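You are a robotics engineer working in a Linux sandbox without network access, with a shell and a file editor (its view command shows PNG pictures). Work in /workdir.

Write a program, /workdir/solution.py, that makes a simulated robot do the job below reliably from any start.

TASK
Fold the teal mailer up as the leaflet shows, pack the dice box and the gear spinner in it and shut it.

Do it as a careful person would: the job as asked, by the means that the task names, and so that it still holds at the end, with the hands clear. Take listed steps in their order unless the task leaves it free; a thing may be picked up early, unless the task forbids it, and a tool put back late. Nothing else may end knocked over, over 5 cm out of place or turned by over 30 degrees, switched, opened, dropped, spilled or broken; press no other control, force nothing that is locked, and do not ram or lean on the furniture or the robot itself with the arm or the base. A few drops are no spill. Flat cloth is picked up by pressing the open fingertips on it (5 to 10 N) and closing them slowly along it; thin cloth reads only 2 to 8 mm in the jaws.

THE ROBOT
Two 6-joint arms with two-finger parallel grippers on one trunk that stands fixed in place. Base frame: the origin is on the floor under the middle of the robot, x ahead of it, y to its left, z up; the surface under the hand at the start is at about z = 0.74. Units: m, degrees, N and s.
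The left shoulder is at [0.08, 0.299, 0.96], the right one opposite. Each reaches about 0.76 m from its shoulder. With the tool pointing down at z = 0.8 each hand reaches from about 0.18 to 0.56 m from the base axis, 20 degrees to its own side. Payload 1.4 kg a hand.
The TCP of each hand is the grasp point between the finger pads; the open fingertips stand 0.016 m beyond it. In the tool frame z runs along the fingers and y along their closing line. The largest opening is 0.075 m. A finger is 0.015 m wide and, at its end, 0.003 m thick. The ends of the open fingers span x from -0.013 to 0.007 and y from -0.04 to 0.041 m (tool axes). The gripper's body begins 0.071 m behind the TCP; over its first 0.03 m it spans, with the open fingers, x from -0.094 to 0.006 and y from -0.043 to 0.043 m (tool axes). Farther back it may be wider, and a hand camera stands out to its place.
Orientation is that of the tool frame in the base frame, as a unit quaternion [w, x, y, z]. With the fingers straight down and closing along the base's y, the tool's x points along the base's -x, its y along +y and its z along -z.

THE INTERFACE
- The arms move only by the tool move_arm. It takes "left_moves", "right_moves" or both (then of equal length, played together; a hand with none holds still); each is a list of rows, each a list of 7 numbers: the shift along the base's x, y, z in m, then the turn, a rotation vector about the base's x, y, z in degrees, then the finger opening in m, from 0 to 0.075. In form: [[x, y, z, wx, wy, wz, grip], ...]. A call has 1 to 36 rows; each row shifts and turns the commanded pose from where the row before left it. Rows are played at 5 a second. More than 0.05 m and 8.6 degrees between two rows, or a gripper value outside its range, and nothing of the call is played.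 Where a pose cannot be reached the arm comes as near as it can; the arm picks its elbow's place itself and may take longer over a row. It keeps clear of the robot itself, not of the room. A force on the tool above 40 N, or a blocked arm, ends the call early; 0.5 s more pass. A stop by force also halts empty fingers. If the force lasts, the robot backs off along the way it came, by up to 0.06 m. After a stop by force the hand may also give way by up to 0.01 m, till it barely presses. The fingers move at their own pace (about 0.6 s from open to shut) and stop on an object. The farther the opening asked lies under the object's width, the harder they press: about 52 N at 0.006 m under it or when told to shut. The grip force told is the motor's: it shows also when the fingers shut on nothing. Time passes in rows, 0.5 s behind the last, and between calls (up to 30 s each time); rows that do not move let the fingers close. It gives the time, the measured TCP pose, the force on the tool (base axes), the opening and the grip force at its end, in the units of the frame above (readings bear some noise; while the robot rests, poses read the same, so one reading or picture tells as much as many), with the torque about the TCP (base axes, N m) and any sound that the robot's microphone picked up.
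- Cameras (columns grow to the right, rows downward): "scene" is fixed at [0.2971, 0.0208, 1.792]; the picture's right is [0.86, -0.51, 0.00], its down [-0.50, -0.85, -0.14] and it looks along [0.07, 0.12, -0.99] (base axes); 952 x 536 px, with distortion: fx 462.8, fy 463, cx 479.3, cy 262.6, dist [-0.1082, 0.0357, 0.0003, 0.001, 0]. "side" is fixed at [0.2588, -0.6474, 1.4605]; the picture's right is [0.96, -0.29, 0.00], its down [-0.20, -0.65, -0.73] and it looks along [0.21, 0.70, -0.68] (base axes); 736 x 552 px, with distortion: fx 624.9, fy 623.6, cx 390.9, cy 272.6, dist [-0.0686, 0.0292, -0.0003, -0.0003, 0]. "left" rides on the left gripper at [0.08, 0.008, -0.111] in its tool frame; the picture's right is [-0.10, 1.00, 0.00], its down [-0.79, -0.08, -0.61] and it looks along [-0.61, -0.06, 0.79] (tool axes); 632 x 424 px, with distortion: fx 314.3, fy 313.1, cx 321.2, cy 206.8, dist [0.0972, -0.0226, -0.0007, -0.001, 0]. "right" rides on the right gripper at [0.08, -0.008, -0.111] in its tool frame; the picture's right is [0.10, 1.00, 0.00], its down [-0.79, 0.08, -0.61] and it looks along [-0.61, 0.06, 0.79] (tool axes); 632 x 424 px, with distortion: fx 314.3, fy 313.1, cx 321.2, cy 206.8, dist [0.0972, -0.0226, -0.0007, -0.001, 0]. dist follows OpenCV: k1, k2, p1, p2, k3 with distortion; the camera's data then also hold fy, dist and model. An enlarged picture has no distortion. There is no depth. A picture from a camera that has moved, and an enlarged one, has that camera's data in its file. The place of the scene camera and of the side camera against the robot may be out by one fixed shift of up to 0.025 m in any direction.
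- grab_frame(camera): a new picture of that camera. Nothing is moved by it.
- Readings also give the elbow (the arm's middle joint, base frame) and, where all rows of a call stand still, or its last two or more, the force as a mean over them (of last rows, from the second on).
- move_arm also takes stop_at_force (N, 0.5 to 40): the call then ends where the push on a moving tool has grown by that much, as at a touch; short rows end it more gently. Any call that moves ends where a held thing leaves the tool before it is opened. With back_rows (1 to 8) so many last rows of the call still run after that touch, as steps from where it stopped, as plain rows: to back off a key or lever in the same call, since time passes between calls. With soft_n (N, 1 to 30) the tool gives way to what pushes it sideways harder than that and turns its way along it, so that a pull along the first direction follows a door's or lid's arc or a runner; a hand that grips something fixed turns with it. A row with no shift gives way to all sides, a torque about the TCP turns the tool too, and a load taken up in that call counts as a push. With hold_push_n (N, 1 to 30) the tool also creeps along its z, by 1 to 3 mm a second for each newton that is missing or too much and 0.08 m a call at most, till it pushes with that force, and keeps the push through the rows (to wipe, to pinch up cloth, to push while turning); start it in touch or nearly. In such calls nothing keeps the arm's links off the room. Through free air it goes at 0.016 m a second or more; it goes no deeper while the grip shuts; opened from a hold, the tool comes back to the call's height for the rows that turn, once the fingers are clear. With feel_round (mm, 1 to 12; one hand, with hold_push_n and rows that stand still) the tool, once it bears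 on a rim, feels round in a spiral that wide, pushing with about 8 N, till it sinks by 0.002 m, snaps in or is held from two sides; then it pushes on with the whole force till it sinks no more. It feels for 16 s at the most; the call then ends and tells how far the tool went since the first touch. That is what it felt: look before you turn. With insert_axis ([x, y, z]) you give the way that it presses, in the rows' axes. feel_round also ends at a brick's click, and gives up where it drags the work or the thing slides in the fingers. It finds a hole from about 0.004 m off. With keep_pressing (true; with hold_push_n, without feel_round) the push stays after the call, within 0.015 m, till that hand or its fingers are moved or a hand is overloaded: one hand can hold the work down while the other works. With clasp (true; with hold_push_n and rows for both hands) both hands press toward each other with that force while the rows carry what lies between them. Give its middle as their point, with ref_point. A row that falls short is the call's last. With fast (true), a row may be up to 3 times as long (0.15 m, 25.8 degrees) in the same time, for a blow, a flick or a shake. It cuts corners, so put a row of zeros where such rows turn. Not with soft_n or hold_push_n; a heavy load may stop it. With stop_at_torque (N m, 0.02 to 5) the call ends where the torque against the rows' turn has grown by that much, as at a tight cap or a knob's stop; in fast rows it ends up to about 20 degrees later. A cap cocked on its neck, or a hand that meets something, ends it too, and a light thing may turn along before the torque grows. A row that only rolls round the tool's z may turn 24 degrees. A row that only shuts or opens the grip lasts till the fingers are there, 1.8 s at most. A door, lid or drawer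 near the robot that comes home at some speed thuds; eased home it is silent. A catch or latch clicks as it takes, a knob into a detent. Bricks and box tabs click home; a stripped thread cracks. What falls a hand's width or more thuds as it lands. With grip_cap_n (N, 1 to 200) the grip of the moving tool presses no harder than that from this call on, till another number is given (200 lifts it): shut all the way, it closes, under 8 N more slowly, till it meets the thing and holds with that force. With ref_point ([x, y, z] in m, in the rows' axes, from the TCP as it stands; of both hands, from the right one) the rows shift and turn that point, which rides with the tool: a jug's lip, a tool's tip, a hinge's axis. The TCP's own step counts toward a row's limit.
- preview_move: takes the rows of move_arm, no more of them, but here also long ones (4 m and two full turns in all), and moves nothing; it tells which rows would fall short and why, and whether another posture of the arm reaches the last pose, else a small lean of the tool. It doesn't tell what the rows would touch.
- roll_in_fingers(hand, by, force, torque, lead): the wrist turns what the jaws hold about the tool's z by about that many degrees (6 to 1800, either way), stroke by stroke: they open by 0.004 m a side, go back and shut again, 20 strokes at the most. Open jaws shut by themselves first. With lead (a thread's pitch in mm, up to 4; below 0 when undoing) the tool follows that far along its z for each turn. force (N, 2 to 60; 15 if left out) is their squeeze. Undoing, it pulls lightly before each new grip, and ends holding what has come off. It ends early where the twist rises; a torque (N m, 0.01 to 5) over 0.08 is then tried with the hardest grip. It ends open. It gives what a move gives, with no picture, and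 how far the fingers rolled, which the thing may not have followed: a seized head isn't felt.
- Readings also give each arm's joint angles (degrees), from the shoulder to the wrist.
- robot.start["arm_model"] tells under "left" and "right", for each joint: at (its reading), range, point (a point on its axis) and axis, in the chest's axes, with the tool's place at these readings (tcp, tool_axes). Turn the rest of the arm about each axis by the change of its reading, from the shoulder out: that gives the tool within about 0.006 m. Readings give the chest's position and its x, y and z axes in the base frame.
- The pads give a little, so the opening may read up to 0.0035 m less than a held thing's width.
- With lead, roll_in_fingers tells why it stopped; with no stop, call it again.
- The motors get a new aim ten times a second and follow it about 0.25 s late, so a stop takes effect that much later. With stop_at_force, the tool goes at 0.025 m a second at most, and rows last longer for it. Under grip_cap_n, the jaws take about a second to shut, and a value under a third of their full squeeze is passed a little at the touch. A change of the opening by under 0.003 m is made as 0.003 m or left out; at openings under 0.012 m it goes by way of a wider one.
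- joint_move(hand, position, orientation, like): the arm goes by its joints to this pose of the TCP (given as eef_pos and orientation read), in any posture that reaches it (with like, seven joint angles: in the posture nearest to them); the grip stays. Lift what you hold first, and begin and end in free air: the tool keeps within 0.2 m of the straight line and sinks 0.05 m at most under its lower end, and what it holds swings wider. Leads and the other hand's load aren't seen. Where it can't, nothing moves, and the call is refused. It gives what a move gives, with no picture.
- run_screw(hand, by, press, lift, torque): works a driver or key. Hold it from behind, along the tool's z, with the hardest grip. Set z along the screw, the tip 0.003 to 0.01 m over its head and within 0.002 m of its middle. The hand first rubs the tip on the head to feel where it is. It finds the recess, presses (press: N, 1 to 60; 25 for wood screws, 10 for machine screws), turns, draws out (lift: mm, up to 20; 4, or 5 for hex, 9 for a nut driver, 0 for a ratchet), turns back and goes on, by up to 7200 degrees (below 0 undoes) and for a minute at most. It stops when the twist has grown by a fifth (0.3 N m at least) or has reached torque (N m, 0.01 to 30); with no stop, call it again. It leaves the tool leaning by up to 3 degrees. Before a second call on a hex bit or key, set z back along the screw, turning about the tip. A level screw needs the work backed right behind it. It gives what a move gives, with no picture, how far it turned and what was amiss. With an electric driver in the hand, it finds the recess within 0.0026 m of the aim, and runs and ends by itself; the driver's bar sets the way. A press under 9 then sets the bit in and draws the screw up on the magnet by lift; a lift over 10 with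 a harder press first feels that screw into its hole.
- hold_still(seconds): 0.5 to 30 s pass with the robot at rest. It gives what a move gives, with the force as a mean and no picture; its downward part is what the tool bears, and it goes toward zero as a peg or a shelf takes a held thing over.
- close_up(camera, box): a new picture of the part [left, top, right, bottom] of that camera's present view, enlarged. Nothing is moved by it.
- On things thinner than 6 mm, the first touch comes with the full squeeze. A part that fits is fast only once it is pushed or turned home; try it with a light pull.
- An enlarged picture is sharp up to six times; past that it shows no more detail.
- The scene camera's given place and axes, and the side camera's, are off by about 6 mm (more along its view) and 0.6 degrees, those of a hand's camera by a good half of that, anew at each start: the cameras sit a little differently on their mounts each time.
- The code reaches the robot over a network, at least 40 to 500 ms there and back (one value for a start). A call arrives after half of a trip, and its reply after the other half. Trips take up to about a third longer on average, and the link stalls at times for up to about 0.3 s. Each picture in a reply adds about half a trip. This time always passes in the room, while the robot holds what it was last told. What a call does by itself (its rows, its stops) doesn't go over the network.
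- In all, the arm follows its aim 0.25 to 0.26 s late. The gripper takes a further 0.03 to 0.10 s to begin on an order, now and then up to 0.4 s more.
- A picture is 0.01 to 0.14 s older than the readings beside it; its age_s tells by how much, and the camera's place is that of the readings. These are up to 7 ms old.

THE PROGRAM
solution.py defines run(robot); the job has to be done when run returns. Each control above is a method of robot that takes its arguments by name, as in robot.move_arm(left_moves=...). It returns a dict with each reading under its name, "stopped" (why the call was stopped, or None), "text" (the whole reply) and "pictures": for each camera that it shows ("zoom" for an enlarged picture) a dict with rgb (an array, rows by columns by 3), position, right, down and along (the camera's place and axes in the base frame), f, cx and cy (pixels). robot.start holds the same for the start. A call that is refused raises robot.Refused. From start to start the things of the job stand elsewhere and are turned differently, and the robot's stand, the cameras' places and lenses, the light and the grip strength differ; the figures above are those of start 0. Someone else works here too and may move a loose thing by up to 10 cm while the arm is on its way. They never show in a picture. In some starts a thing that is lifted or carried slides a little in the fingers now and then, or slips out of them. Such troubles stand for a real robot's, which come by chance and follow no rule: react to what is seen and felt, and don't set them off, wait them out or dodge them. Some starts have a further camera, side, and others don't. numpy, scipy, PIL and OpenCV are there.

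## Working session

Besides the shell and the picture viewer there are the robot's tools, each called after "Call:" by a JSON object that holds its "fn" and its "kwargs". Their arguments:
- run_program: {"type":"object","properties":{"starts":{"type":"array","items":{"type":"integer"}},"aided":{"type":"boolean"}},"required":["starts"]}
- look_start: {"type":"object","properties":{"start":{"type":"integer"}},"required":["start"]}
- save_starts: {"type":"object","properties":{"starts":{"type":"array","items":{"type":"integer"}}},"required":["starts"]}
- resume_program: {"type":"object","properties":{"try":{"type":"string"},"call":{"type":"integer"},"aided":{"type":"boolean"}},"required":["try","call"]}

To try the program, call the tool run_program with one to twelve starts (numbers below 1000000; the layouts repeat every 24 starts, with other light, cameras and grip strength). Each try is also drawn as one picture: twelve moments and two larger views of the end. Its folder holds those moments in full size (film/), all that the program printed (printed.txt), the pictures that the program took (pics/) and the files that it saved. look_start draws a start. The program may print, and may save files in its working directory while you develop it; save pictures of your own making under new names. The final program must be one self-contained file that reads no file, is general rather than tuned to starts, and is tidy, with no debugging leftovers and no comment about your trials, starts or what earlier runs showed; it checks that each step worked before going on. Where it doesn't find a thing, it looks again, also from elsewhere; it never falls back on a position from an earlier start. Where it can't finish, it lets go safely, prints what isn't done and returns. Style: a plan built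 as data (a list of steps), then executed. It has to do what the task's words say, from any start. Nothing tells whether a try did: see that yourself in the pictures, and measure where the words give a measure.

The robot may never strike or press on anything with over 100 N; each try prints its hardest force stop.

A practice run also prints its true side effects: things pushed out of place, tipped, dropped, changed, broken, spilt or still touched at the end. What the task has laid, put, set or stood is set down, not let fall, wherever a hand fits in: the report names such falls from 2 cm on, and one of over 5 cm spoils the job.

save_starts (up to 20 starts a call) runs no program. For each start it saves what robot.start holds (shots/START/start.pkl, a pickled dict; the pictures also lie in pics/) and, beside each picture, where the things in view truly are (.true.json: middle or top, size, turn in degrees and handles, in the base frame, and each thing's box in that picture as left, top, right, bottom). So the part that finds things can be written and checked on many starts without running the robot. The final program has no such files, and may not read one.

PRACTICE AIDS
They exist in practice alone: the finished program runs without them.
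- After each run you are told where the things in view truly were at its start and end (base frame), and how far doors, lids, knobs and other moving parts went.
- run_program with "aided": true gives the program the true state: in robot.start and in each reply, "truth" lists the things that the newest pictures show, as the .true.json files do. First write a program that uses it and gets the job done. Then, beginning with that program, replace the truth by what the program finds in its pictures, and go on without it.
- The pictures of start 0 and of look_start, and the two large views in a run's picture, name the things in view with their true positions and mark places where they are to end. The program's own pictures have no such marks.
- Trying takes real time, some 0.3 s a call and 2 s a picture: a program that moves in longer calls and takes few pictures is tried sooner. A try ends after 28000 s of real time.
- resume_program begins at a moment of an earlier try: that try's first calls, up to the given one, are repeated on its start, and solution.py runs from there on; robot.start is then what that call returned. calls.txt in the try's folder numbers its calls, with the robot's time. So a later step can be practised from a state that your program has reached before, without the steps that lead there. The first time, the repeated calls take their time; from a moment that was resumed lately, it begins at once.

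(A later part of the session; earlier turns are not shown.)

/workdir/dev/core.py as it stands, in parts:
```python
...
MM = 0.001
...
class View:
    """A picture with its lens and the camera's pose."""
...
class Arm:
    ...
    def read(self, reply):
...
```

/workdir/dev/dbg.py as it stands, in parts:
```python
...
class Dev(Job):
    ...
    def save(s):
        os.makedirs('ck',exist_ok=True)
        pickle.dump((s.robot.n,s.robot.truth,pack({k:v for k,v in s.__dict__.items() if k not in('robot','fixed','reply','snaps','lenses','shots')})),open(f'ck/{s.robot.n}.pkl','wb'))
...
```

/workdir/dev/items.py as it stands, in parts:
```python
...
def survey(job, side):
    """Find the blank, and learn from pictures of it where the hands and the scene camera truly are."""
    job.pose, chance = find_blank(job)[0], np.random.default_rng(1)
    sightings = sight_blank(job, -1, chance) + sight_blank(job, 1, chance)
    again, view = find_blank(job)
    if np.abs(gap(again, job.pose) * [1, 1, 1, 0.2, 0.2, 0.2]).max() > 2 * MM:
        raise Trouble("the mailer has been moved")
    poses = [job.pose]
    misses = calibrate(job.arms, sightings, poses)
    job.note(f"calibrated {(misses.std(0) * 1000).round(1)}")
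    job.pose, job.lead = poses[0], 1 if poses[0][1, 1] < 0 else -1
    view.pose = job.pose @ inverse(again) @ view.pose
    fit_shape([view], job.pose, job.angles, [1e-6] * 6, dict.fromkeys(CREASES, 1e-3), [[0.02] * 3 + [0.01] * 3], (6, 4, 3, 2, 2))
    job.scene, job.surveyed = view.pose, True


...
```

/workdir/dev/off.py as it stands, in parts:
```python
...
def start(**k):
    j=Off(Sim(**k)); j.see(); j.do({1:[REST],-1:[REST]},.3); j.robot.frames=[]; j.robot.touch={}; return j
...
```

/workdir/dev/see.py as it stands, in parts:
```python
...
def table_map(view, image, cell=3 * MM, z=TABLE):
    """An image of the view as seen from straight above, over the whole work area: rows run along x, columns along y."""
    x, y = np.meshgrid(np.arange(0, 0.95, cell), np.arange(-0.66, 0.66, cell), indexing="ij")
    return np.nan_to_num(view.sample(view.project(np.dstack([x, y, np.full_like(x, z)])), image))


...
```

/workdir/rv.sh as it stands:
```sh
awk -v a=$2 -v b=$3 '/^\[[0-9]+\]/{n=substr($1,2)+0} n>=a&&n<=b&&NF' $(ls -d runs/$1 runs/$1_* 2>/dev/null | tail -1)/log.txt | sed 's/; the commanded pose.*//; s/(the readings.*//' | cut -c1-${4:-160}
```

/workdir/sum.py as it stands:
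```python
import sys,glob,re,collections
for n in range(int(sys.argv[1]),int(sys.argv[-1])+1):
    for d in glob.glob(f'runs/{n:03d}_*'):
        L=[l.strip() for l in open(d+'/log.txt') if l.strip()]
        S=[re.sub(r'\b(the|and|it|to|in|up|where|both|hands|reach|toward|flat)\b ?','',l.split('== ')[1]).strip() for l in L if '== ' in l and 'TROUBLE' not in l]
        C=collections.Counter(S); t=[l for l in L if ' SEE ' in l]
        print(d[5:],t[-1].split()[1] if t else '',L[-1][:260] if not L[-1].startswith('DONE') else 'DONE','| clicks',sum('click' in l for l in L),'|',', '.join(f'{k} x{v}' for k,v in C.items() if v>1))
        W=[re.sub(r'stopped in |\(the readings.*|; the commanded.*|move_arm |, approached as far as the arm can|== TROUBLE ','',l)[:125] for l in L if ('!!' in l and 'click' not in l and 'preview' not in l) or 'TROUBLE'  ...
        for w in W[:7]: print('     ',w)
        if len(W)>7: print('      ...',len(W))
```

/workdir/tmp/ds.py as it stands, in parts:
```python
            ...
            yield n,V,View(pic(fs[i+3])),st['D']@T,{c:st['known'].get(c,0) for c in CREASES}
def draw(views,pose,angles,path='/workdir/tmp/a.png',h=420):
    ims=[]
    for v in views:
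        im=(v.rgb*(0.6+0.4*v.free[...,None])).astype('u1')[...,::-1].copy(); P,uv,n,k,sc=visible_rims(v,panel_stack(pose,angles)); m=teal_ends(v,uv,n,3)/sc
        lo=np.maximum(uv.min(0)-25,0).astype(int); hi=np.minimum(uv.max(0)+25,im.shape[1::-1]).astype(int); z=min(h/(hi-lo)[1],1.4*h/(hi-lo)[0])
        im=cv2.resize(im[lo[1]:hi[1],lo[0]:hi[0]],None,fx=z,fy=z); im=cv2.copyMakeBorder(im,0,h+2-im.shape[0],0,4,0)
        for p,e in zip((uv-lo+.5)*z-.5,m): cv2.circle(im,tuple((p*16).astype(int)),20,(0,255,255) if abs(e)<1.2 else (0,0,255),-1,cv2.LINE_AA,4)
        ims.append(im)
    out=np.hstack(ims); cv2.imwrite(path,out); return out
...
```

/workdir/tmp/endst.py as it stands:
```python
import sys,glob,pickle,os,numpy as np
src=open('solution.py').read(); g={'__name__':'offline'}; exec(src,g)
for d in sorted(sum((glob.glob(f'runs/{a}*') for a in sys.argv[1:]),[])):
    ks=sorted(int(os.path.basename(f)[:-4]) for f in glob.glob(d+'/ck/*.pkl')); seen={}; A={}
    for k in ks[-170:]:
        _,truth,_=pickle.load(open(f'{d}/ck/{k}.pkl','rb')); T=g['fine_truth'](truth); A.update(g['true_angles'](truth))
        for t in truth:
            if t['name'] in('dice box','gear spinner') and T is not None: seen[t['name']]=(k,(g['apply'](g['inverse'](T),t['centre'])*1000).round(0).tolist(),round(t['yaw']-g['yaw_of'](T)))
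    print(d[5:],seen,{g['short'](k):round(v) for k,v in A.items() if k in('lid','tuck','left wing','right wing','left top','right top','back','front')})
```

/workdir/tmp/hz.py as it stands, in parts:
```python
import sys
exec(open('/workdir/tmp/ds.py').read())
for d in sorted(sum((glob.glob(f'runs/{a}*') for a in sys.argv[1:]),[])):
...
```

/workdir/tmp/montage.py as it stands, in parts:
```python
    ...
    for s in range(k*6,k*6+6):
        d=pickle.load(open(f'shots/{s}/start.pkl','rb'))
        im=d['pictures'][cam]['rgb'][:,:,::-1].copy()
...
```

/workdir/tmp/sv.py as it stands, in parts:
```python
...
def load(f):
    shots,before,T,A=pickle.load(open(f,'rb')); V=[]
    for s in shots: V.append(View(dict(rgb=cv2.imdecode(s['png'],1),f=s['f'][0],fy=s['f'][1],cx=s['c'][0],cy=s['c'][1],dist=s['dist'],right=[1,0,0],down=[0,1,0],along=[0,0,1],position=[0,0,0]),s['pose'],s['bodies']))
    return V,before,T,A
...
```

Call:
{"fn": "run_program", "kwargs": {"starts": [13,14,15,16,17,18], "aided": true}}

```text
start 13: the program ran to its end; ended at 1237 s after 623 calls; force stops 0; side effects: none; picture: runs/064_start13/film.png
truly, at the start (base frame, m): teal mailer middle [0.421, -0.161, 0.741], turned -20.0 degrees; dice box middle [0.353, -0.409, 0.749], turned 31.0 degrees; teal mailer inside top [0.422, -0.158, 0.743], turned -20.0 degrees; gear spinner middle [0.427, 0.224, 0.748], turned 135.0 degrees; teal mailer left front ear middle [0.296, -0.201, 0.741], turned to -0.0 degrees (shut 90.0, open 0.0); teal mailer front wall middle [0.392, -0.238, 0.741], turned to 0.0 degrees (shut 90.0, open 0.0); teal mailer left outer wall middle [0.314, -0.122, 0.741], turned to -0.0 degrees (shut 90.0, open 0.0); teal mailer left wall top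 middle [0.282, -0.11, 0.741], turned to -0.0 degrees (shut 90.0, open 0.0); teal mailer left inner wall middle [0.251, -0.098, 0.741], turned to -0.0 degrees (shut 90.0, open 0.0); teal mailer right front ear middle [0.489, -0.272, 0.741], turned to -0.0 degrees (shut 90.0, open 0.0); teal mailer left back ear middle [0.353, -0.05, 0.741], turned to 0.0 degrees (shut 90.0, open 0.0); teal mailer back wall middle [0.449, -0.084, 0.741], turned to -0.0 degrees (shut 90.0, open 0.0); teal mailer right outer wall middle [0.527, -0.201, 0.741], turned to -0.0 degrees (shut 90.0, open 0.0); teal mailer right wall top middle [0.559, -0.213, 0.741], turned to -0.0 degrees (shut 90.0, open 0.0); teal mailer right back ear middle [0.545, -0.121, 0.741], turned to 0.0 degrees (shut 90.0, open 0.0); teal mailer right inner wall middle [0.59, -0.224, 0.741], turned to -0.0 degrees (shut 90.0, open 0.0)
truly, at the end (base frame, m): teal mailer middle [0.348, 0.042, 0.741], turned -73.0 degrees; dice box middle [0.359, 0.024, 0.752], turned 17.0 degrees; teal mailer inside top [0.352, 0.043, 0.743], turned -73.0 degrees; gear spinner middle [0.357, 0.077, 0.751], turned 130.0 degrees; teal mailer left lid wing middle [0.33, 0.108, 0.828], turned to 99.9 degrees (shut 90.0, open 0.0); teal mailer left wall top middle [0.325, 0.119, 0.802], turned to 93.3 degrees (shut 90.0, open 0.0); teal mailer tuck flap middle [0.312, 0.031, 0.873], turned to 67.8 degrees (shut 90.0, open 0.0); teal mailer lid middle [0.367, 0.047, 0.842], turned to 37.0 degrees (shut 90.0, open 0.0); teal mailer left back ear middle [0.352, 0.127, 0.77], turned to 89.5 degrees (shut 90.0, open 0.0); teal mailer left outer wall middle [0.324, 0.122, 0.772], turned to 89.6 degrees (shut 90.0, open 0.0); teal mailer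 left inner wall middle [0.326, 0.115, 0.772], turned to 86.0 degrees (shut 90.0, open 0.0); teal mailer right lid wing middle [0.37, -0.023, 0.828], turned to 100.0 degrees (shut 90.0, open 0.0); teal mailer left front ear middle [0.297, 0.11, 0.771], turned to 89.4 degrees (shut 90.0, open 0.0); teal mailer right wall top middle [0.371, -0.035, 0.802], turned to 94.7 degrees (shut 90.0, open 0.0); teal mailer back wall middle [0.397, 0.056, 0.772], turned to 91.2 degrees (shut 90.0, open 0.0); teal mailer right front ear middle [0.343, -0.043, 0.771], turned to 89.4 degrees (shut 90.0, open 0.0)
truly, parts that move: teal mailer left front ear turns from 90 (shut) to 0 (open) degrees: -0 at the start, -6.2 to 157.7 on the way, 89.4 at the end; teal mailer front wall turns from 90 (shut) to 0 (open) degrees: 0 at the start, 0 to 137.9 on the way, 89.5 at the end; teal mailer left outer wall turns from 90 (shut) to 0 (open) degrees: -0 at the start, -0.1 to 90.5 on the way, 89.6 at the end; teal mailer left wall top turns from 90 (shut) to 0 (open) degrees: -0 at the start, -1.5 to 98.4 on the way, 93.3 at the end; teal mailer left inner wall turns from 90 (shut) to 0 (open) degrees: -0 at the start, -0 to 110 on the way, 86 at the end; teal mailer right front ear turns from 90 (shut) to 0 (open) degrees: -0 at the start, -6.2 to 166.3 on the way, 89.4 at the end; teal mailer left back ear turns from 90 (shut) to 0 (open) degrees: 0 at the start, -1.2 to 163.1 on the way, 89.5 at the end; teal mailer back wall turns from 90 (shut) to 0 (open) degrees: -0 at the start, -0.1 to 135.2 on the way, 91.2 at the end

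start 14: the program ran to its end; ended at 39 s after 42 calls; force stops 0; side effects: none; picture: runs/064_start14/film.png
truly, at the start (base frame, m): teal mailer middle [0.452, 0.11, 0.741], turned -114.0 degrees; dice box middle [0.598, -0.222, 0.749], turned -111.0 degrees; teal mailer inside top [0.455, 0.109, 0.743], turned -114.0 degrees; gear spinner middle [0.633, 0.317, 0.748], turned -5.0 degrees; teal mailer left front ear middle [0.419, 0.237, 0.741], turned to -0.0 degrees (shut 90.0, open 0.0); teal mailer left inner wall middle [0.525, 0.276, 0.741], turned to -0.0 degrees (shut 90.0, open 0.0); teal mailer left wall top middle [0.511, 0.246, 0.741], turned to -0.0 degrees (shut 90.0, open 0.0)
truly, at the end (base frame, m): teal mailer middle [0.452, 0.11, 0.741], turned -114.0 degrees; dice box middle [0.598, -0.222, 0.749], turned -111.0 degrees; teal mailer inside top [0.455, 0.109, 0.743], turned -114.0 degrees; gear spinner middle [0.633, 0.317, 0.748], turned -5.0 degrees; teal mailer front wall middle [0.377, 0.143, 0.741], turned to 0.0 degrees (shut 90.0, open 0.0); teal mailer right front ear middle [0.336, 0.049, 0.741], turned to -0.0 degrees (shut 90.0, open 0.0); teal mailer left front ear middle [0.419, 0.237, 0.741], turned to -0.0 degrees (shut 90.0, open 0.0); teal mailer right outer wall middle [0.405, 0.006, 0.741], turned to -0.0 degrees (shut 90.0, open 0.0); teal mailer right wall top middle [0.392, -0.025, 0.741], turned to -0.0 degrees (shut 90.0, open 0.0); teal mailer left outer wall middle [0.498, 0.215, 0.741], turned to -0.0 degrees (shut 90.0, open 0.0); teal mailer right inner wall middle [0.378, -0.055, 0.741], turned to -0.0 degrees (shut 90.0, open 0.0); teal mailer back wall middle [0.527, 0.077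, 0.741], turned to -0.0 degrees (shut 90.0, open 0.0); teal mailer right back ear middle [0.484, -0.016, 0.741], turned to 0.0 degrees (shut 90.0, open 0.0); teal mailer left wall top middle [0.511, 0.246, 0.741], turned to -0.0 degrees (shut 90.0, open 0.0); teal mailer left back ear middle [0.567, 0.171, 0.741], turned to 0.0 degrees (shut 90.0, open 0.0); teal mailer left inner wall middle [0.525, 0.276, 0.741], turned to -0.0 degrees (shut 90.0, open 0.0)
truly, parts that move: teal mailer left front ear turns from 90 (shut) to 0 (open) degrees: -0 at the start, -0 to -0 on the way, -0 at the end; teal mailer left inner wall turns from 90 (shut) to 0 (open) degrees: -0 at the start, -0 to -0 on the way, -0 at the end; teal mailer left wall top turns from 90 (shut) to 0 (open) degrees: -0 at the start, -0 to -0 on the way, -0 at the end; teal mailer left outer wall turns from 90 (shut) to 0 (open) degrees: -0 at the start, -0 to -0 on the way, -0 at the end; teal mailer front wall turns from 90 (shut) to 0 (open) degrees: 0 at the start, 0 to 0 on the way, 0 at the end; teal mailer right front ear turns from 90 (shut) to 0 (open) degrees: -0 at the start, -0 to -0 on the way, -0 at the end; teal mailer right outer wall turns from 90 (shut) to 0 (open) degrees: -0 at the start, -0 to -0 on the way, -0 at the end; teal mailer back wall turns from 90 (shut) to 0 (open) degrees: -0 at the start, -0 to -0 on the way, -0 at the end

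start 15: the program ran to its end; ended at 810 s after 445 calls; force stops 1, the hardest at 40 N; side effects: none; picture: runs/064_start15/film.png
truly, at the start (base frame, m): teal mailer middle [0.321, -0.051, 0.741], turned -64.0 degrees; dice box middle [0.353, -0.302, 0.749], turned -34.0 degrees; teal mailer inside top [0.324, -0.05, 0.743], turned -64.0 degrees; gear spinner middle [0.441, 0.219, 0.748], turned 166.0 degrees; teal mailer right wall top middle [0.386, -0.184, 0.741], turned to -0.0 degrees (shut 90.0, open 0.0); teal mailer right front ear middle [0.293, -0.179, 0.741], turned to -0.0 degrees (shut 90.0, open 0.0); teal mailer right outer wall middle [0.371, -0.154, 0.741], turned to -0.0 degrees (shut 90.0, open 0.0); teal mailer right inner wall middle [0.4, -0.214, 0.741], turned to -0.0 degrees (shut 90.0, open 0.0); teal mailer right back ear middle [0.438, -0.108, 0.741], turned to 0.0 degrees (shut 90.0, open 0.0); teal mailer front wall middle [0.247, -0.087, 0.741], turned to 0.0 degrees (shut 90.0, open 0.0); teal mailer back wall middle [0.395, -0.015, 0.741], turned to -0.0 degrees (shut 90.0, open 0.0); teal mailer right lid wing middle [0.508, -0.065, 0.741], turned to 0.0 degrees (shut 90.0, open 0.0); teal mailer left front ear middle [0.204, 0.005, 0.741], turned to -0.0 degrees (shut 90.0, open 0.0); teal mailer lid middle [0.467, 0.02, 0.741], turned to -0.0 degrees (shut 90.0, open 0.0); teal mailer left outer wall middle [0.271, 0.051, 0.741], turned to -0.0 degrees (shut 90.0, open 0.0); teal mailer left back ear middle [0.348, 0.076, 0.741], turned to 0.0 degrees (shut 90.0, open 0.0)
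truly, at the end (base frame, m): teal mailer middle [0.417, -0.007, 0.741], turned -95.0 degrees; dice box middle [0.403, -0.47, 0.749], turned -3.0 degrees; teal mailer inside top [0.421, -0.007, 0.743], turned -95.0 degrees; gear spinner middle [0.427, 0.445, 0.748], turned 177.0 degrees; teal mailer right inner wall middle [0.409, -0.104, 0.818], turned to 73.0 degrees (shut 90.0, open 0.0); teal mailer right wall top middle [0.407, -0.125, 0.796], turned to 9.9 degrees (shut 90.0, open 0.0); teal mailer right lid wing middle [0.497, -0.108, 0.846], turned to 0.8 degrees (shut 90.0, open 0.0); teal mailer left lid wing middle [0.51, 0.079, 0.847], turned to 7.8 degrees (shut 90.0, open 0.0); teal mailer left front ear middle [0.389, 0.076, 0.774], turned to 88.1 degrees (shut 90.0, open 0.0); teal mailer left inner wall middle [0.432, 0.173, 0.742], turned to -0.0 degrees (shut 90.0, open 0.0); teal mailer right front ear middle [0.375, -0.087, 0.774], turned to 82.1 degrees (shut 90.0, open 0.0); teal mailer right outer wall middle [0.408, -0.107, 0.767], turned to 56.6 degrees (shut 90.0, open 0.0); teal mailer left wall top middle [0.429, 0.14, 0.742], turned to 0.0 degrees (shut 90.0, open 0.0); teal mailer left back ear middle [0.463, 0.068, 0.776], turned to 92.1 degrees (shut 90.0, open 0.0); teal mailer right back ear middle [0.45, -0.09, 0.776], turned to 89.4 degrees (shut 90.0, open 0.0); teal mailer tuck flap middle [0.532, -0.017, 0.918], turned to 1.0 degrees (shut 90.0, open 0.0)
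truly, parts that move: teal mailer right wall top turns from 90 (shut) to 0 (open) degrees: -0 at the start, -7 to 76.1 on the way, 9.9 at the end; teal mailer right front ear turns from 90 (shut) to 0 (open) degrees: -0 at the start, -0.6 to 161.5 on the way, 82.1 at the end; teal mailer right outer wall turns from 90 (shut) to 0 (open) degrees: -0 at the start, -0.1 to 101.7 on the way, 56.6 at the end; teal mailer right inner wall turns from 90 (shut) to 0 (open) degrees: -0 at the start, -0 to 123.9 on the way, 73 at the end; teal mailer right back ear turns from 90 (shut) to 0 (open) degrees: 0 at the start, 0 to 157.6 on the way, 89.4 at the end; teal mailer front wall turns from 90 (shut) to 0 (open) degrees: 0 at the start, 0 to 134.5 on the way, 79.8 at the end; teal mailer back wall turns from 90 (shut) to 0 (open) degrees: -0 at the start, -0 to 127.8 on the way, 85.7 at the end; teal mailer right lid wing turns from 90 (shut) to 0 (open) degrees: 0 at the start, -0.7 to 0.8 on the way, 0.8 at the end

start 16: the program ran to its end; ended at 1068 s after 565 calls; force stops 0; side effects: none; picture: runs/064_start16/film.png
truly, at the start (base frame, m): teal mailer middle [0.352, 0.143, 0.741], turned -150.0 degrees; dice box middle [0.567, -0.178, 0.749], turned 10.0 degrees; teal mailer inside top [0.354, 0.14, 0.743], turned -150.0 degrees; gear spinner middle [0.394, 0.357, 0.748], turned -152.0 degrees; teal mailer front wall middle [0.311, 0.214, 0.741], turned to 0.0 degrees (shut 90.0, open 0.0); teal mailer left front ear middle [0.4, 0.264, 0.741], turned to -0.0 degrees (shut 90.0, open 0.0); teal mailer right front ear middle [0.223, 0.161, 0.741], turned to -0.0 degrees (shut 90.0, open 0.0); teal mailer left outer wall middle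 [0.451, 0.2, 0.741], turned to -0.0 degrees (shut 90.0, open 0.0); teal mailer left wall top middle [0.48, 0.217, 0.741], turned to -0.0 degrees (shut 90.0, open 0.0); teal mailer right outer wall middle [0.253, 0.086, 0.741], turned to -0.0 degrees (shut 90.0, open 0.0); teal mailer back wall middle [0.393, 0.072, 0.741], turned to -0.0 degrees (shut 90.0, open 0.0); teal mailer left inner wall middle [0.509, 0.234, 0.741], turned to -0.0 degrees (shut 90.0, open 0.0); teal mailer right wall top middle [0.224, 0.069, 0.741], turned to -0.0 degrees (shut 90.0, open 0.0); teal mailer left back ear middle [0.481, 0.125, 0.741], turned to 0.0 degrees (shut 90.0, open 0.0); teal mailer right back ear middle [0.304, 0.022, 0.741], turned to 0.0 degrees (shut 90.0, open 0.0); teal mailer right inner wall middle [0.196, 0.053, 0.741], turned to -0.0 degrees (shut 90.0, open 0.0)
truly, at the end (base frame, m): teal mailer middle [0.43, -0.004, 0.741], turned -86.0 degrees; dice box middle [0.439, -0.028, 0.752], turned 5.0 degrees; teal mailer inside top [0.434, -0.004, 0.743], turned -86.0 degrees; gear spinner middle [0.431, 0.03, 0.751], turned 175.0 degrees; teal mailer right lid wing middle [0.479, -0.069, 0.857], turned to 100.0 degrees (shut 90.0, open 0.0); teal mailer left lid wing middle [0.469, 0.067, 0.857], turned to 100.6 degrees (shut 90.0, open 0.0); teal mailer right wall top middle [0.436, -0.084, 0.802], turned to 92.1 degrees (shut 90.0, open 0.0); teal mailer left wall top middle [0.424, 0.076, 0.802], turned to 93.6 degrees (shut 90.0, open 0.0); teal mailer tuck flap middle [0.489, 0.0, 0.916], turned to 64.5 degrees (shut 90.0, open 0.0); teal mailer right front ear middle [0.407, -0.086, 0.771], turned to 89.4 degrees (shut 90.0, open 0.0); teal mailer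 right outer wall middle [0.436, -0.087, 0.772], turned to 89.5 degrees (shut 90.0, open 0.0); teal mailer left front ear middle [0.395, 0.074, 0.771], turned to 89.4 degrees (shut 90.0, open 0.0); teal mailer left outer wall middle [0.423, 0.079, 0.772], turned to 89.6 degrees (shut 90.0, open 0.0); teal mailer right inner wall middle [0.435, -0.08, 0.773], turned to 87.2 degrees (shut 90.0, open 0.0); teal mailer left inner wall middle [0.424, 0.072, 0.772], turned to 85.7 degrees (shut 90.0, open 0.0); teal mailer left back ear middle [0.453, 0.078, 0.771], turned to 89.4 degrees (shut 90.0, open 0.0)
truly, parts that move: teal mailer front wall turns from 90 (shut) to 0 (open) degrees: 0 at the start, 0 to 140.9 on the way, 89.6 at the end; teal mailer left front ear turns from 90 (shut) to 0 (open) degrees: -0 at the start, -12.5 to 169.4 on the way, 89.4 at the end; teal mailer right front ear turns from 90 (shut) to 0 (open) degrees: -0 at the start, -12.5 to 165.7 on the way, 89.4 at the end; teal mailer left outer wall turns from 90 (shut) to 0 (open) degrees: -0 at the start, -0.1 to 90.9 on the way, 89.6 at the end; teal mailer left wall top turns from 90 (shut) to 0 (open) degrees: -0 at the start, -0.8 to 98.3 on the way, 93.6 at the end; teal mailer right outer wall turns from 90 (shut) to 0 (open) degrees: -0 at the start, -0.3 to 101 on the way, 89.5 at the end; teal mailer back wall turns from 90 (shut) to 0 (open) degrees: -0 at the start, -0 to 136.6 on the way, 89.5 at the end; teal mailer left inner wall turns from 90 (shut) to 0 (open) degrees: -0 at the start, -0.3 to 107.1 on the way, 85.7 at the end

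start 17: the program ran to its end; ended at 833 s after 490 calls; force stops 0; side effects: none; picture: runs/064_start17/film.png
truly, at the start (base frame, m): teal mailer middle [0.516, -0.051, 0.741], turned 23.0 degrees; dice box middle [0.625, -0.344, 0.749], turned -138.0 degrees; teal mailer inside top [0.514, -0.047, 0.743], turned 23.0 degrees; gear spinner middle [0.529, 0.267, 0.748], turned 42.0 degrees; teal mailer left inner wall middle [0.349, -0.12, 0.741], turned to -0.0 degrees (shut 90.0, open 0.0); teal mailer left wall top middle [0.379, -0.107, 0.741], turned to -0.0 degrees (shut 90.0, open 0.0); teal mailer left outer wall middle [0.41, -0.094, 0.741], turned to -0.0 degrees (shut 90.0, open 0.0); teal mailer left front ear middle [0.452, -0.164, 0.741], turned to -0.0 degrees (shut 90.0, open 0.0); teal mailer left back ear middle [0.39, -0.016, 0.741], turned to 0.0 degrees (shut 90.0, open 0.0); teal mailer front wall middle [0.547, -0.126, 0.741], turned to 0.0 degrees (shut 90.0, open 0.0); teal mailer back wall middle [0.484, 0.025, 0.741], turned to -0.0 degrees (shut 90.0, open 0.0); teal mailer left lid wing middle [0.366, 0.063, 0.741], turned to 0.0 degrees (shut 90.0, open 0.0); teal mailer lid middle [0.453, 0.099, 0.741], turned to -0.0 degrees (shut 90.0, open 0.0); teal mailer right front ear middle [0.641, -0.086, 0.741], turned to -0.0 degrees (shut 90.0, open 0.0); teal mailer right outer wall middle [0.621, -0.007, 0.741], turned to -0.0 degrees (shut 90.0, open 0.0); teal mailer right back ear middle [0.579, 0.063, 0.741], turned to 0.0 degrees (shut 90.0, open 0.0)
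truly, at the end (base frame, m): teal mailer middle [0.421, 0.006, 0.741], turned -94.0 degrees; dice box middle [0.419, -0.464, 0.749], turned 177.0 degrees; teal mailer inside top [0.425, 0.006, 0.743], turned -94.0 degrees; gear spinner middle [0.432, 0.451, 0.748], turned 44.0 degrees; teal mailer right wall top middle [0.412, -0.111, 0.796], turned to 25.2 degrees (shut 90.0, open 0.0); teal mailer right inner wall middle [0.414, -0.085, 0.812], turned to 73.6 degrees (shut 90.0, open 0.0); teal mailer right lid wing middle [0.501, -0.094, 0.846], turned to -0.8 degrees (shut 90.0, open 0.0); teal mailer left lid wing middle [0.512, 0.094, 0.847], turned to 7.2 degrees (shut 90.0, open 0.0); teal mailer left front ear middle [0.388, 0.091, 0.776], turned to 84.1 degrees (shut 90.0, open 0.0); teal mailer left inner wall middle [0.434, 0.186, 0.742], turned to 0.0 degrees (shut 90.0, open 0.0); teal mailer right front ear middle [0.376, -0.072, 0.776], turned to 86.2 degrees (shut 90.0, open 0.0); teal mailer right outer wall middle [0.413, -0.094, 0.767], turned to 56.4 degrees (shut 90.0, open 0.0); teal mailer left wall top middle [0.432, 0.154, 0.742], turned to 0.0 degrees (shut 90.0, open 0.0); teal mailer tuck flap middle [0.539, -0.003, 0.916], turned to 0.1 degrees (shut 90.0, open 0.0); teal mailer left back ear middle [0.463, 0.083, 0.775], turned to 91.2 degrees (shut 90.0, open 0.0); teal mailer right back ear middle [0.452, -0.076, 0.775], turned to 90.0 degrees (shut 90.0, open 0.0)
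truly, parts that move: teal mailer left inner wall turns from 90 (shut) to 0 (open) degrees: -0 at the start, -0 to -0 on the way, 0 at the end; teal mailer left wall top turns from 90 (shut) to 0 (open) degrees: -0 at the start, -0 to -0 on the way, 0 at the end; teal mailer left outer wall turns from 90 (shut) to 0 (open) degrees: -0 at the start, -0 to 1.7 on the way, 0.5 at the end; teal mailer left front ear turns from 90 (shut) to 0 (open) degrees: -0 at the start, -0 to 166.1 on the way, 84.1 at the end; teal mailer left back ear turns from 90 (shut) to 0 (open) degrees: 0 at the start, -2.5 to 167.4 on the way, 91.2 at the end; teal mailer front wall turns from 90 (shut) to 0 (open) degrees: 0 at the start, 0 to 122.7 on the way, 72.3 at the end; teal mailer back wall turns from 90 (shut) to 0 (open) degrees: -0 at the start, -0 to 136.4 on the way, 87 at the end; teal mailer left lid wing turns from 90 (shut) to 0 (open) degrees: 0 at the start, 0 to 32.9 on the way, 7.2 at the end

start 18: the program ran to its end; ended at 1140 s after 565 calls; force stops 1, the hardest at 40 N; side effects: none; picture: runs/064_start18/film.png
truly, at the start (base frame, m): teal mailer middle [0.456, -0.049, 0.741], turned -95.0 degrees; dice box middle [0.411, -0.341, 0.749], turned 29.0 degrees; teal mailer inside top [0.46, -0.049, 0.743], turned -95.0 degrees; gear spinner middle [0.363, 0.268, 0.748], turned 172.0 degrees; teal mailer left front ear middle [0.385, 0.06, 0.741], turned to -0.0 degrees (shut 90.0, open 0.0); teal mailer left wall top middle [0.47, 0.098, 0.741], turned to -0.0 degrees (shut 90.0, open 0.0); teal mailer left inner wall middle [0.473, 0.131, 0.741], turned to -0.0 degrees (shut 90.0, open 0.0); teal mailer left outer wall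 middle [0.467, 0.065, 0.741], turned to -0.0 degrees (shut 90.0, open 0.0); teal mailer front wall middle [0.375, -0.042, 0.741], turned to 0.0 degrees (shut 90.0, open 0.0); teal mailer left back ear middle [0.546, 0.046, 0.741], turned to 0.0 degrees (shut 90.0, open 0.0); teal mailer right front ear middle [0.367, -0.144, 0.741], turned to -0.0 degrees (shut 90.0, open 0.0); teal mailer back wall middle [0.538, -0.056, 0.741], turned to -0.0 degrees (shut 90.0, open 0.0); teal mailer right outer wall middle [0.446, -0.162, 0.741], turned to -0.0 degrees (shut 90.0, open 0.0); teal mailer left lid wing middle [0.627, 0.03, 0.741], turned to 0.0 degrees (shut 90.0, open 0.0); teal mailer right wall top middle [0.443, -0.196, 0.741], turned to -0.0 degrees (shut 90.0, open 0.0); teal mailer right inner wall middle [0.44, -0.229, 0.741], turned to -0.0 degrees (shut 90.0, open 0.0)
truly, at the end (base frame, m): teal mailer middle [0.421, -0.014, 0.741], turned -86.0 degrees; dice box middle [0.429, -0.037, 0.752], turned 4.0 degrees; teal mailer inside top [0.425, -0.013, 0.743], turned -86.0 degrees; gear spinner middle [0.43, 0.012, 0.751], turned 155.0 degrees; teal mailer right wall top middle [0.426, -0.094, 0.802], turned to 94.8 degrees (shut 90.0, open 0.0); teal mailer left wall top middle [0.416, 0.067, 0.802], turned to 93.3 degrees (shut 90.0, open 0.0); teal mailer right front ear middle [0.397, -0.095, 0.771], turned to 89.4 degrees (shut 90.0, open 0.0); teal mailer right outer wall middle [0.426, -0.097, 0.772], turned to 89.6 degrees (shut 90.0, open 0.0); teal mailer right lid wing middle [0.426, -0.081, 0.778], turned to 100.2 degrees (shut 90.0, open 0.0); teal mailer right inner wall middle [0.426, -0.09, 0.772], turned to 84.5 degrees (shut 90.0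, open 0.0); teal mailer left front ear middle [0.387, 0.065, 0.771], turned to 89.4 degrees (shut 90.0, open 0.0); teal mailer left outer wall middle [0.416, 0.07, 0.772], turned to 89.6 degrees (shut 90.0, open 0.0); teal mailer left inner wall middle [0.416, 0.063, 0.772], turned to 86.0 degrees (shut 90.0, open 0.0); teal mailer left lid wing middle [0.418, 0.054, 0.778], turned to 100.3 degrees (shut 90.0, open 0.0); teal mailer right back ear middle [0.454, -0.092, 0.77], turned to 89.5 degrees (shut 90.0, open 0.0); teal mailer left back ear middle [0.444, 0.068, 0.77], turned to 89.5 degrees (shut 90.0, open 0.0)
truly, parts that move: teal mailer left front ear turns from 90 (shut) to 0 (open) degrees: -0 at the start, -9.1 to 168.7 on the way, 89.4 at the end; teal mailer left wall top turns from 90 (shut) to 0 (open) degrees: -0 at the start, -0.5 to 98.3 on the way, 93.3 at the end; teal mailer left inner wall turns from 90 (shut) to 0 (open) degrees: -0 at the start, -0 to 109.6 on the way, 86 at the end; teal mailer left outer wall turns from 90 (shut) to 0 (open) degrees: -0 at the start, -0.1 to 90.7 on the way, 89.6 at the end; teal mailer front wall turns from 90 (shut) to 0 (open) degrees: 0 at the start, 0 to 139.2 on the way, 89.3 at the end; teal mailer left back ear turns from 90 (shut) to 0 (open) degrees: 0 at the start, 0 to 161.6 on the way, 89.5 at the end; teal mailer right front ear turns from 90 (shut) to 0 (open) degrees: -0 at the start, -9.1 to 164.4 on the way, 89.4 at the end; teal mailer back wall turns from 90 (shut) to 0 (open) degrees: -0 at the start, -0 to 130.1 on the way, 91.2 at the end
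```

```bash
cd /workdir; python3 sum.py 64; python3 tmp/endst.py 064 | sed "s/'//g; s/\.0//g; s/dice box//; s/gear spinner//"
```

```text
064_start18 1138s DONE | clicks 2 | turn mailer x5, fold back wall x2, tip right wall x2
      [101] 124s dice box moved 22.3 -0.2 grasp 210 -20:  | d0,0,0
      !! 172 row 3 (left hand): the force on the tool passed its limit at 40 N 
      [173] row 3 (left hand): the force on the tool passed its limit at 40 N 
      !! 357 row 1 (right hand): the held thing left the tool
064_start17 833s FAILED fold the right wall up and roll it in | clicks 0 | turn mailer x7, tip front wall x2, draw mailer x2, tip right wall x2, fold right wall roll x4
      !! 370 row 1 (right hand): the held thing left the tool
      !! 414  the right forearm leant on something, up to 5 N
      [418] the right wall does not roll in
      !! 420  left hand out of reach: row 9 (row 9: the arm would meet the other arm; short by 0.016 m and 0.0 degrees)
      !! 444 row 3 (right hand): the held thing left the tool
      !! 475 row 3 (right hand): the held thing left the tool
      !! 479 row 1 (right hand): the held thing left the tool
064_start13 1203s FAILED shut the lid | clicks 2 | turn mailer x4, tip right wall x2, shut lid x4
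      !! 221  right hand out of reach: row 12 (row 12: the arm would meet the other arm; short by 0.003 m and 3.0 degrees)
      [440] 820s dice box moved 22.8 3.2 grasp 177 -30:  | d0,0,0
      !! 560 row 5 (left hand): the arm was blocked (hand on something outside)
      [561] row 5 (left hand): the arm was blocked (hand on something outside)
064_start16 1067s FAILED shut the lid | clicks 2 | turn mailer x5, tip right wall x2, tip left wall x2, slide gear spinner clear of lid's flaps x3, shut lid x4
      [89] 97s gear spinner moved 21.4 0.0 grasp -174 -20:  | d0,0,0 R(183,338,293) F(1,0,-1) w75 L(108,-161,67) F(1,0,0) w75
      [471] the right hand has slipped off the wall
      [478] the right hand has slipped off the wall
      [485] the right hand has slipped off the wall
      not done: slide the gear spinner clear of the lid's flaps
      [539] the right hand has slipped off the wall
      [546] the right hand has slipped off the wall
      ... 9
064_start14  CRASH Trouble('the left hand cannot reach [0.28  0.47  1.045]') [('run', 1841), ('go', 1824), ('carry_out', 1722), ('let_go', 1705), ('move', 458), ('rows', 373)] | clicks 0 | 
      [41] the right hand cannot reach [0.359 0.073 0.892]
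064_start15 810s FAILED fold the right wall up and roll it in | clicks 0 | turn mailer x4, draw mailer x2, tip right wall x2, fold right wall roll x4
      [365] the right wall does not roll in
      !! 399 row 2 (right hand): the held thing left the tool
      !! 436 row 5 (right hand): the force on the tool passed its limit at 40 N 
      [437] row 5 (right hand): the force on the tool passed its limit at 40 N 
064_start13 {: (623, [21, 5, 12], 90), : (623, [-31, 19, 11], 203)} {lw: 100, rw: 100, rt: 95, lt: 93, tuck: 68, lid: 37, front: 90, back: 91}
064_start14 {: (42, [244, 268, 9], 3), : (42, [-263, 82, 8], 109)} {lt: 0, front: 0, back: 0, rt: 0, rw: 0, lw: 0, lid: 0, tuck: 0}
064_start15 {: (445, [462, 26, 9], 92), : (445, [-451, -29, 8], 272)} {lw: 8, lt: 0, rw: 1, rt: 10, front: 80, back: 86, lid: -2, tuck: 1}
064_start16 {: (565, [25, 8, 12], 91), : (565, [-34, 4, 11], 261)} {rt: 92, lt: 94, lw: 101, front: 90, rw: 100, back: 90, lid: -16, tuck: 64}
064_start17 {: (490, [469, 31, 9], 271), : (490, [-445, -20, 8], 138)} {rt: 25, rw: -1, front: 72, back: 87, lid: -10, tuck: 0, lw: 7, lt: 0}
064_start18 {: (565, [24, 6, 12], 90), : (565, [-25, 11, 11], 241)} {rt: 95, lt: 93, lw: 100, front: 89, rw: 100, back: 91, lid: 92, tuck: 88}
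```

```bash
cd /workdir; f(){ sh rv.sh $1 $2 $3 ${4:-135} | sed -E 's/^\[([0-9]+)\] [0-9]+s /\1 /'; }; f 064_start17 215 262 175 | grep -v "== " | head -16; echo ...; f 064_start17 338 380; echo; grep -A3 "s under \[ *2" runs/064_start15/log.txt | grep -v '^$' | head -4 | cut -c1-260;  f 064_start15 335 366
```

```text
216 SEE 438,3,-93 back=72 lid=-8
225 SEE 438,3,-93 front=12
230 table at -7.1: back=72 front=5 lid=-8 | d1,-1,0 R(21,-117,1) F(0,1,1) w27 L(10,22,6) F(0,2,12) w0
231 under [  23.3 -115.4   -7.2]: front=7 | d1,-1,0 R(19,-106,1) F(3,-10,9) w27
12>-2 f2.0 r64; 16>2 f4.1 r64; 20>29 f6.2 r50; 47>51 f4.9 r50; 69>68 f4.2 r47; 86>86 f4.4 r48; 104>102 f4.4 r47; 120>121 f4.6 r41; 139>135 f4.5 r46; 146>143 f5.1 r50; 
242 over: front=123 back=71 | d2,19,11 R(21,-5,42) F(0,-4,4) w27 L(13,32,6) F(1,1,12) w0
244 done:  | d2,19,12
248 SEE 458,1,-81 front=72
252 carried: front=72 | d-2,2,0
256 SEE 419,2,-90 
259 behind: lbe=1 | d1,-1,0 R(4,0,8) F(0,0,16) w40 L(118,72,16) F(-1,2,0) w0
5>13 f2.0 r39; 37>38 f1.0 r39; 62>65 f1.0 r40; 89>90 f1.0 r42; 114>114 f1.0 r42; 138>135 f1.0 r41; 159>160 f1.4 r40; 164>165 f1.3 r40; 
...
339 table at 0.2: ri=12 | d1,-1,0 R(191,-23,26) F(1,-1,6) w74 L(19,-3,6) F(1,1,13) w0
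340 under [201.  -22.8   1.1]:  | d1,-1,0 R(172,-23,27) F(1,1,0) w75
341 up: ri=15 rt=2 ro=46 | d0,-1,0 R(100,2,74) F(6,-5,6) w75
61>64 f2.0 r60; 78>80 f1.5 r60; 94>96 f1.2 r60; 104>100 f1.0 r60; 104>101 f1.6 r60; 
347 stop: ro=101 front=62 rfe=119 rbe=118 | d0,-1,0 R(44,0,87) F(3,-3,2) w75
348 rest: rfe=95 rbe=95 ro=56 | d0,-1,0 R(147,-15,137) F(0,-1,-1) w75
62>66 f2.0 r45; 84>88 f1.5 r47; 100>88 f1.0 r46; 100>89 f2.8 r46; 100>93 f4.0 r46; 100>97 f4.0 r46; 100>97 f4.0 r46; 
357 front shut: lfe=89 front=73 ro=54 | d-1,6,4 R(70,-86,100) F(-1,1,-1) w0 L(22,-1,6) F(1,1,14) w0
361 back held: lbe=89 back=87 front=72 lid=-9 | d2,4,1[(1, 0)] L(76,19,33) F(1,2,11) w2
363 again: lbe=88 rt=8 ri=23 ro=90 | d3,5,2[(1, 0)] R(97,-9,76) F(2,1,1) w75
364 bent: rt=43 ri=36 | d3,4,1 R(76,-10,51) F(2,0,4) w75
365 rolled175: rt=59 rfe=96 ri=35 | d2,4,1 R(65,-10,51) F(0,0,1) w59
366 rolled193: rfe=98 rt=64 ri=45 | d2,4,1 R(61,-10,44) F(1,-1,2) w55
367 rolled213: rfe=97 ri=67 rt=62 | d2,4,1 R(64,-10,35) F(0,-2,3) w47
368 rolled230: rfe=92 ri=90 ro=89 rt=55 | d2,4,1 R(70,-10,31) F(0,0,3) w38
369 rolled245: rfe=89 ri=101 rt=53 rbe=93 | d2,4,1 R(72,-8,27) F(-1,0,4) w28
   !! 370 move_arm stopped in row 1 (right hand): the held thing left the tool
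371 rolled260: ri=121 rt=44 rbe=90 back=88 | d2,5,2[(1, 0)] R(76,-7,26) F(0,-1,1) w18
372 shut: rfe=90 ri=123 ro=90 rt=56 | d2,4,2[(1, 0)] R(81,-7,25) F(3,-2,4) w8 L(77,16,32) F(3,3,9) w2
373 slid: rt=54 front=73 | d2,4,2 R(78,-8,13) F(1,0,11) w12 [[450.0, -27.0], [-464.0, 19.0]]
374 side: lbe=86 rt=32 rfe=88 | d3,5,4[(1, 0)]

[195] 287s under [  29.4 -108.     0.3]: front=12 | d2,0,0 R(26,-99,9) F(0,-2,1) w26
19>12 f2.0 r52; 30>26 f3.0 r50; 44>40 f3.6 r49; 58>56 f4.2 r47; 74>71 f4.5 r46; 89>91 f5.0 r48; 109>111 f4.6 r50; 129>130 f4.3 r49; 146>143 f4.2 r51; 
[205] 307s over: front=134 back=67 lo=0 lfe=-1 | d4,11,6 R(26,-4,42) F(1,-3,4) w26 L(14,31,3) F(1,1,12) w0
--
336 SEE 422,-9,-88 front=80 back=85(-14) lfe=91 lbe=88 rfe=88 ro=57 rt=40(+10) ri=65(-7)
[336] == fold the right wall up and roll it in
64>77 f2.0 r46; 95>87 f1.0 r46; 100>89 f2.2 r47; 100>95 f3.9 r46; 100>99 f4.0 r48; 
345 front shut: lfe=90 front=83 back=70 ri=65 | d0,5,3 R(69,-85,100) F(-2,2,-1) w0 L(28,2,3) F(-1,0,13) w0
349 back held: lfe=89 back=86 front=80 | d2,3,1[(1, 0)] L(80,25,36) F(2,1,11) w2
351 bent: lbe=97 rfe=90 | d-6,-8,-7[(2, 1)] R(55,-18,74) F(1,1,0) w75
352 rolled175: ri=70 rt=44 lbe=100 ro=69 | d-11,-13,-11[(2, 1)] R(65,-15,49) F(1,-1,0) w59
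353 rolled193: rt=42 lbe=98 ro=77 rfe=112 | d-9,-11,-9 R(59,-10,48) F(1,-1,3) w56
354 rolled213: rt=33 ri=80 lbe=96 ro=87 rfe=140 | d-8,-6,-5 R(58,0,50) F(0,-2,5) w47 L(83,24,36) F(1,1,11) w2
355 rolled230: rt=19 ri=95 ro=91 rbe=100 rfe=146 | d-8,-6,-5
356 rolled245: rt=4 ri=109 rbe=123 rfe=141 | d-8,-6,-5
357 rolled260: rt=-6 ri=119 lbe=94 rfe=137 | d-7,-4,-3 R(62,4,54) F(2,-7,19) w26
358 shut: lbe=92 ri=87 rt=30 rbe=89 ro=66 rfe=94 | d-7,0,0 R(69,32,64) F(5,-3,16) w0
360 shut: ri=92 lbe=88 rt=26 rfe=108 lid=-3 | d-8,7,5 R(58,41,63) F(2,1,8) w0 L(88,22,36) F(-1,0,11) w2
362 shut: ri=95 rt=24 ro=59 rfe=100 | d-8,7,5 R(49,37,64) F(1,0,8) w0
364 shut: ri=97 rbe=91 rt=22 ro=57 rfe=99 | d-8,7,5
[365] == TROUBLE the right wall does not roll in
```

```bash
cd /workdir && cat > tmp/edge.py <<'E'
exec(open('/workdir/tmp/ds.py').read())
ims=[]
for s in (17,15,16,14,5,12):
    st=pickle.load(open(f'shots/{s}/start.pkl','rb')); v=View(st['pictures']['scene'])
    m=np.stack([table_map(v,v.smooth[...,k].copy(),3*MM) for k in range(3)],-1)[:270,90:350][::-1,::-1].astype('u1').copy()
    for x in (0.3,0.35): cv2.line(m,(0,int(269-x/0.003)),(30,int(269-x/0.003)),(255,0,0),1); cv2.line(m,(230,int(269-x/0.003)),(260,int(269-x/0.003)),(255,0,0),1)
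    cv2.putText(m,str(s),(4,16),0,.6,(255,0,0),2); ims.append(m[:230])
Image.fromarray(np.vstack([np.hstack(ims[:3]),np.hstack(ims[3:])])).save('tmp/a.png')
E
python3 tmp/edge.py; for d in runs/059* runs/062* runs/064*; do echo -n "${d#*start}: "; grep -o "table at [-0-9.]*" $d/log.txt | cut -c10- | tr '\n' ' '; echo -n "| "; done
```

```text
1: 2.2 -0.6 -1.7 2.2 | 2: -1.0 2.1 -0.7 0.2 | 3: -2.1 2.4 0.4 -1.1 | 4: -0.6 3.4 0.4 0.3 | 5: -1.0 2.3 -1.0 -1.0 | 6: 1.2 2.1 0.3 0.1 | 10: -2.3 4.8 -1.5 1.5 | 11: -0.1 2.6 -1.3 -0.0 | 12: -0.0 -3.9 0.6 -0.6 | 7: -2.1 0.5 -2.8 0.8 | 8: -0.3 0.6 -1.6 0.4 | 9: -0.0 -1.7 -1.7 -0.5 | 13: -1.8 3.5 0.9 -0.9 | 14: | 15: 1.2 0.8 -2.4 | 16: -2.3 3.1 -1.9 1.2 | 17: 0.1 -7.1 0.2 | 18: 0.1 2.0 -0.0 0.3 | 
```

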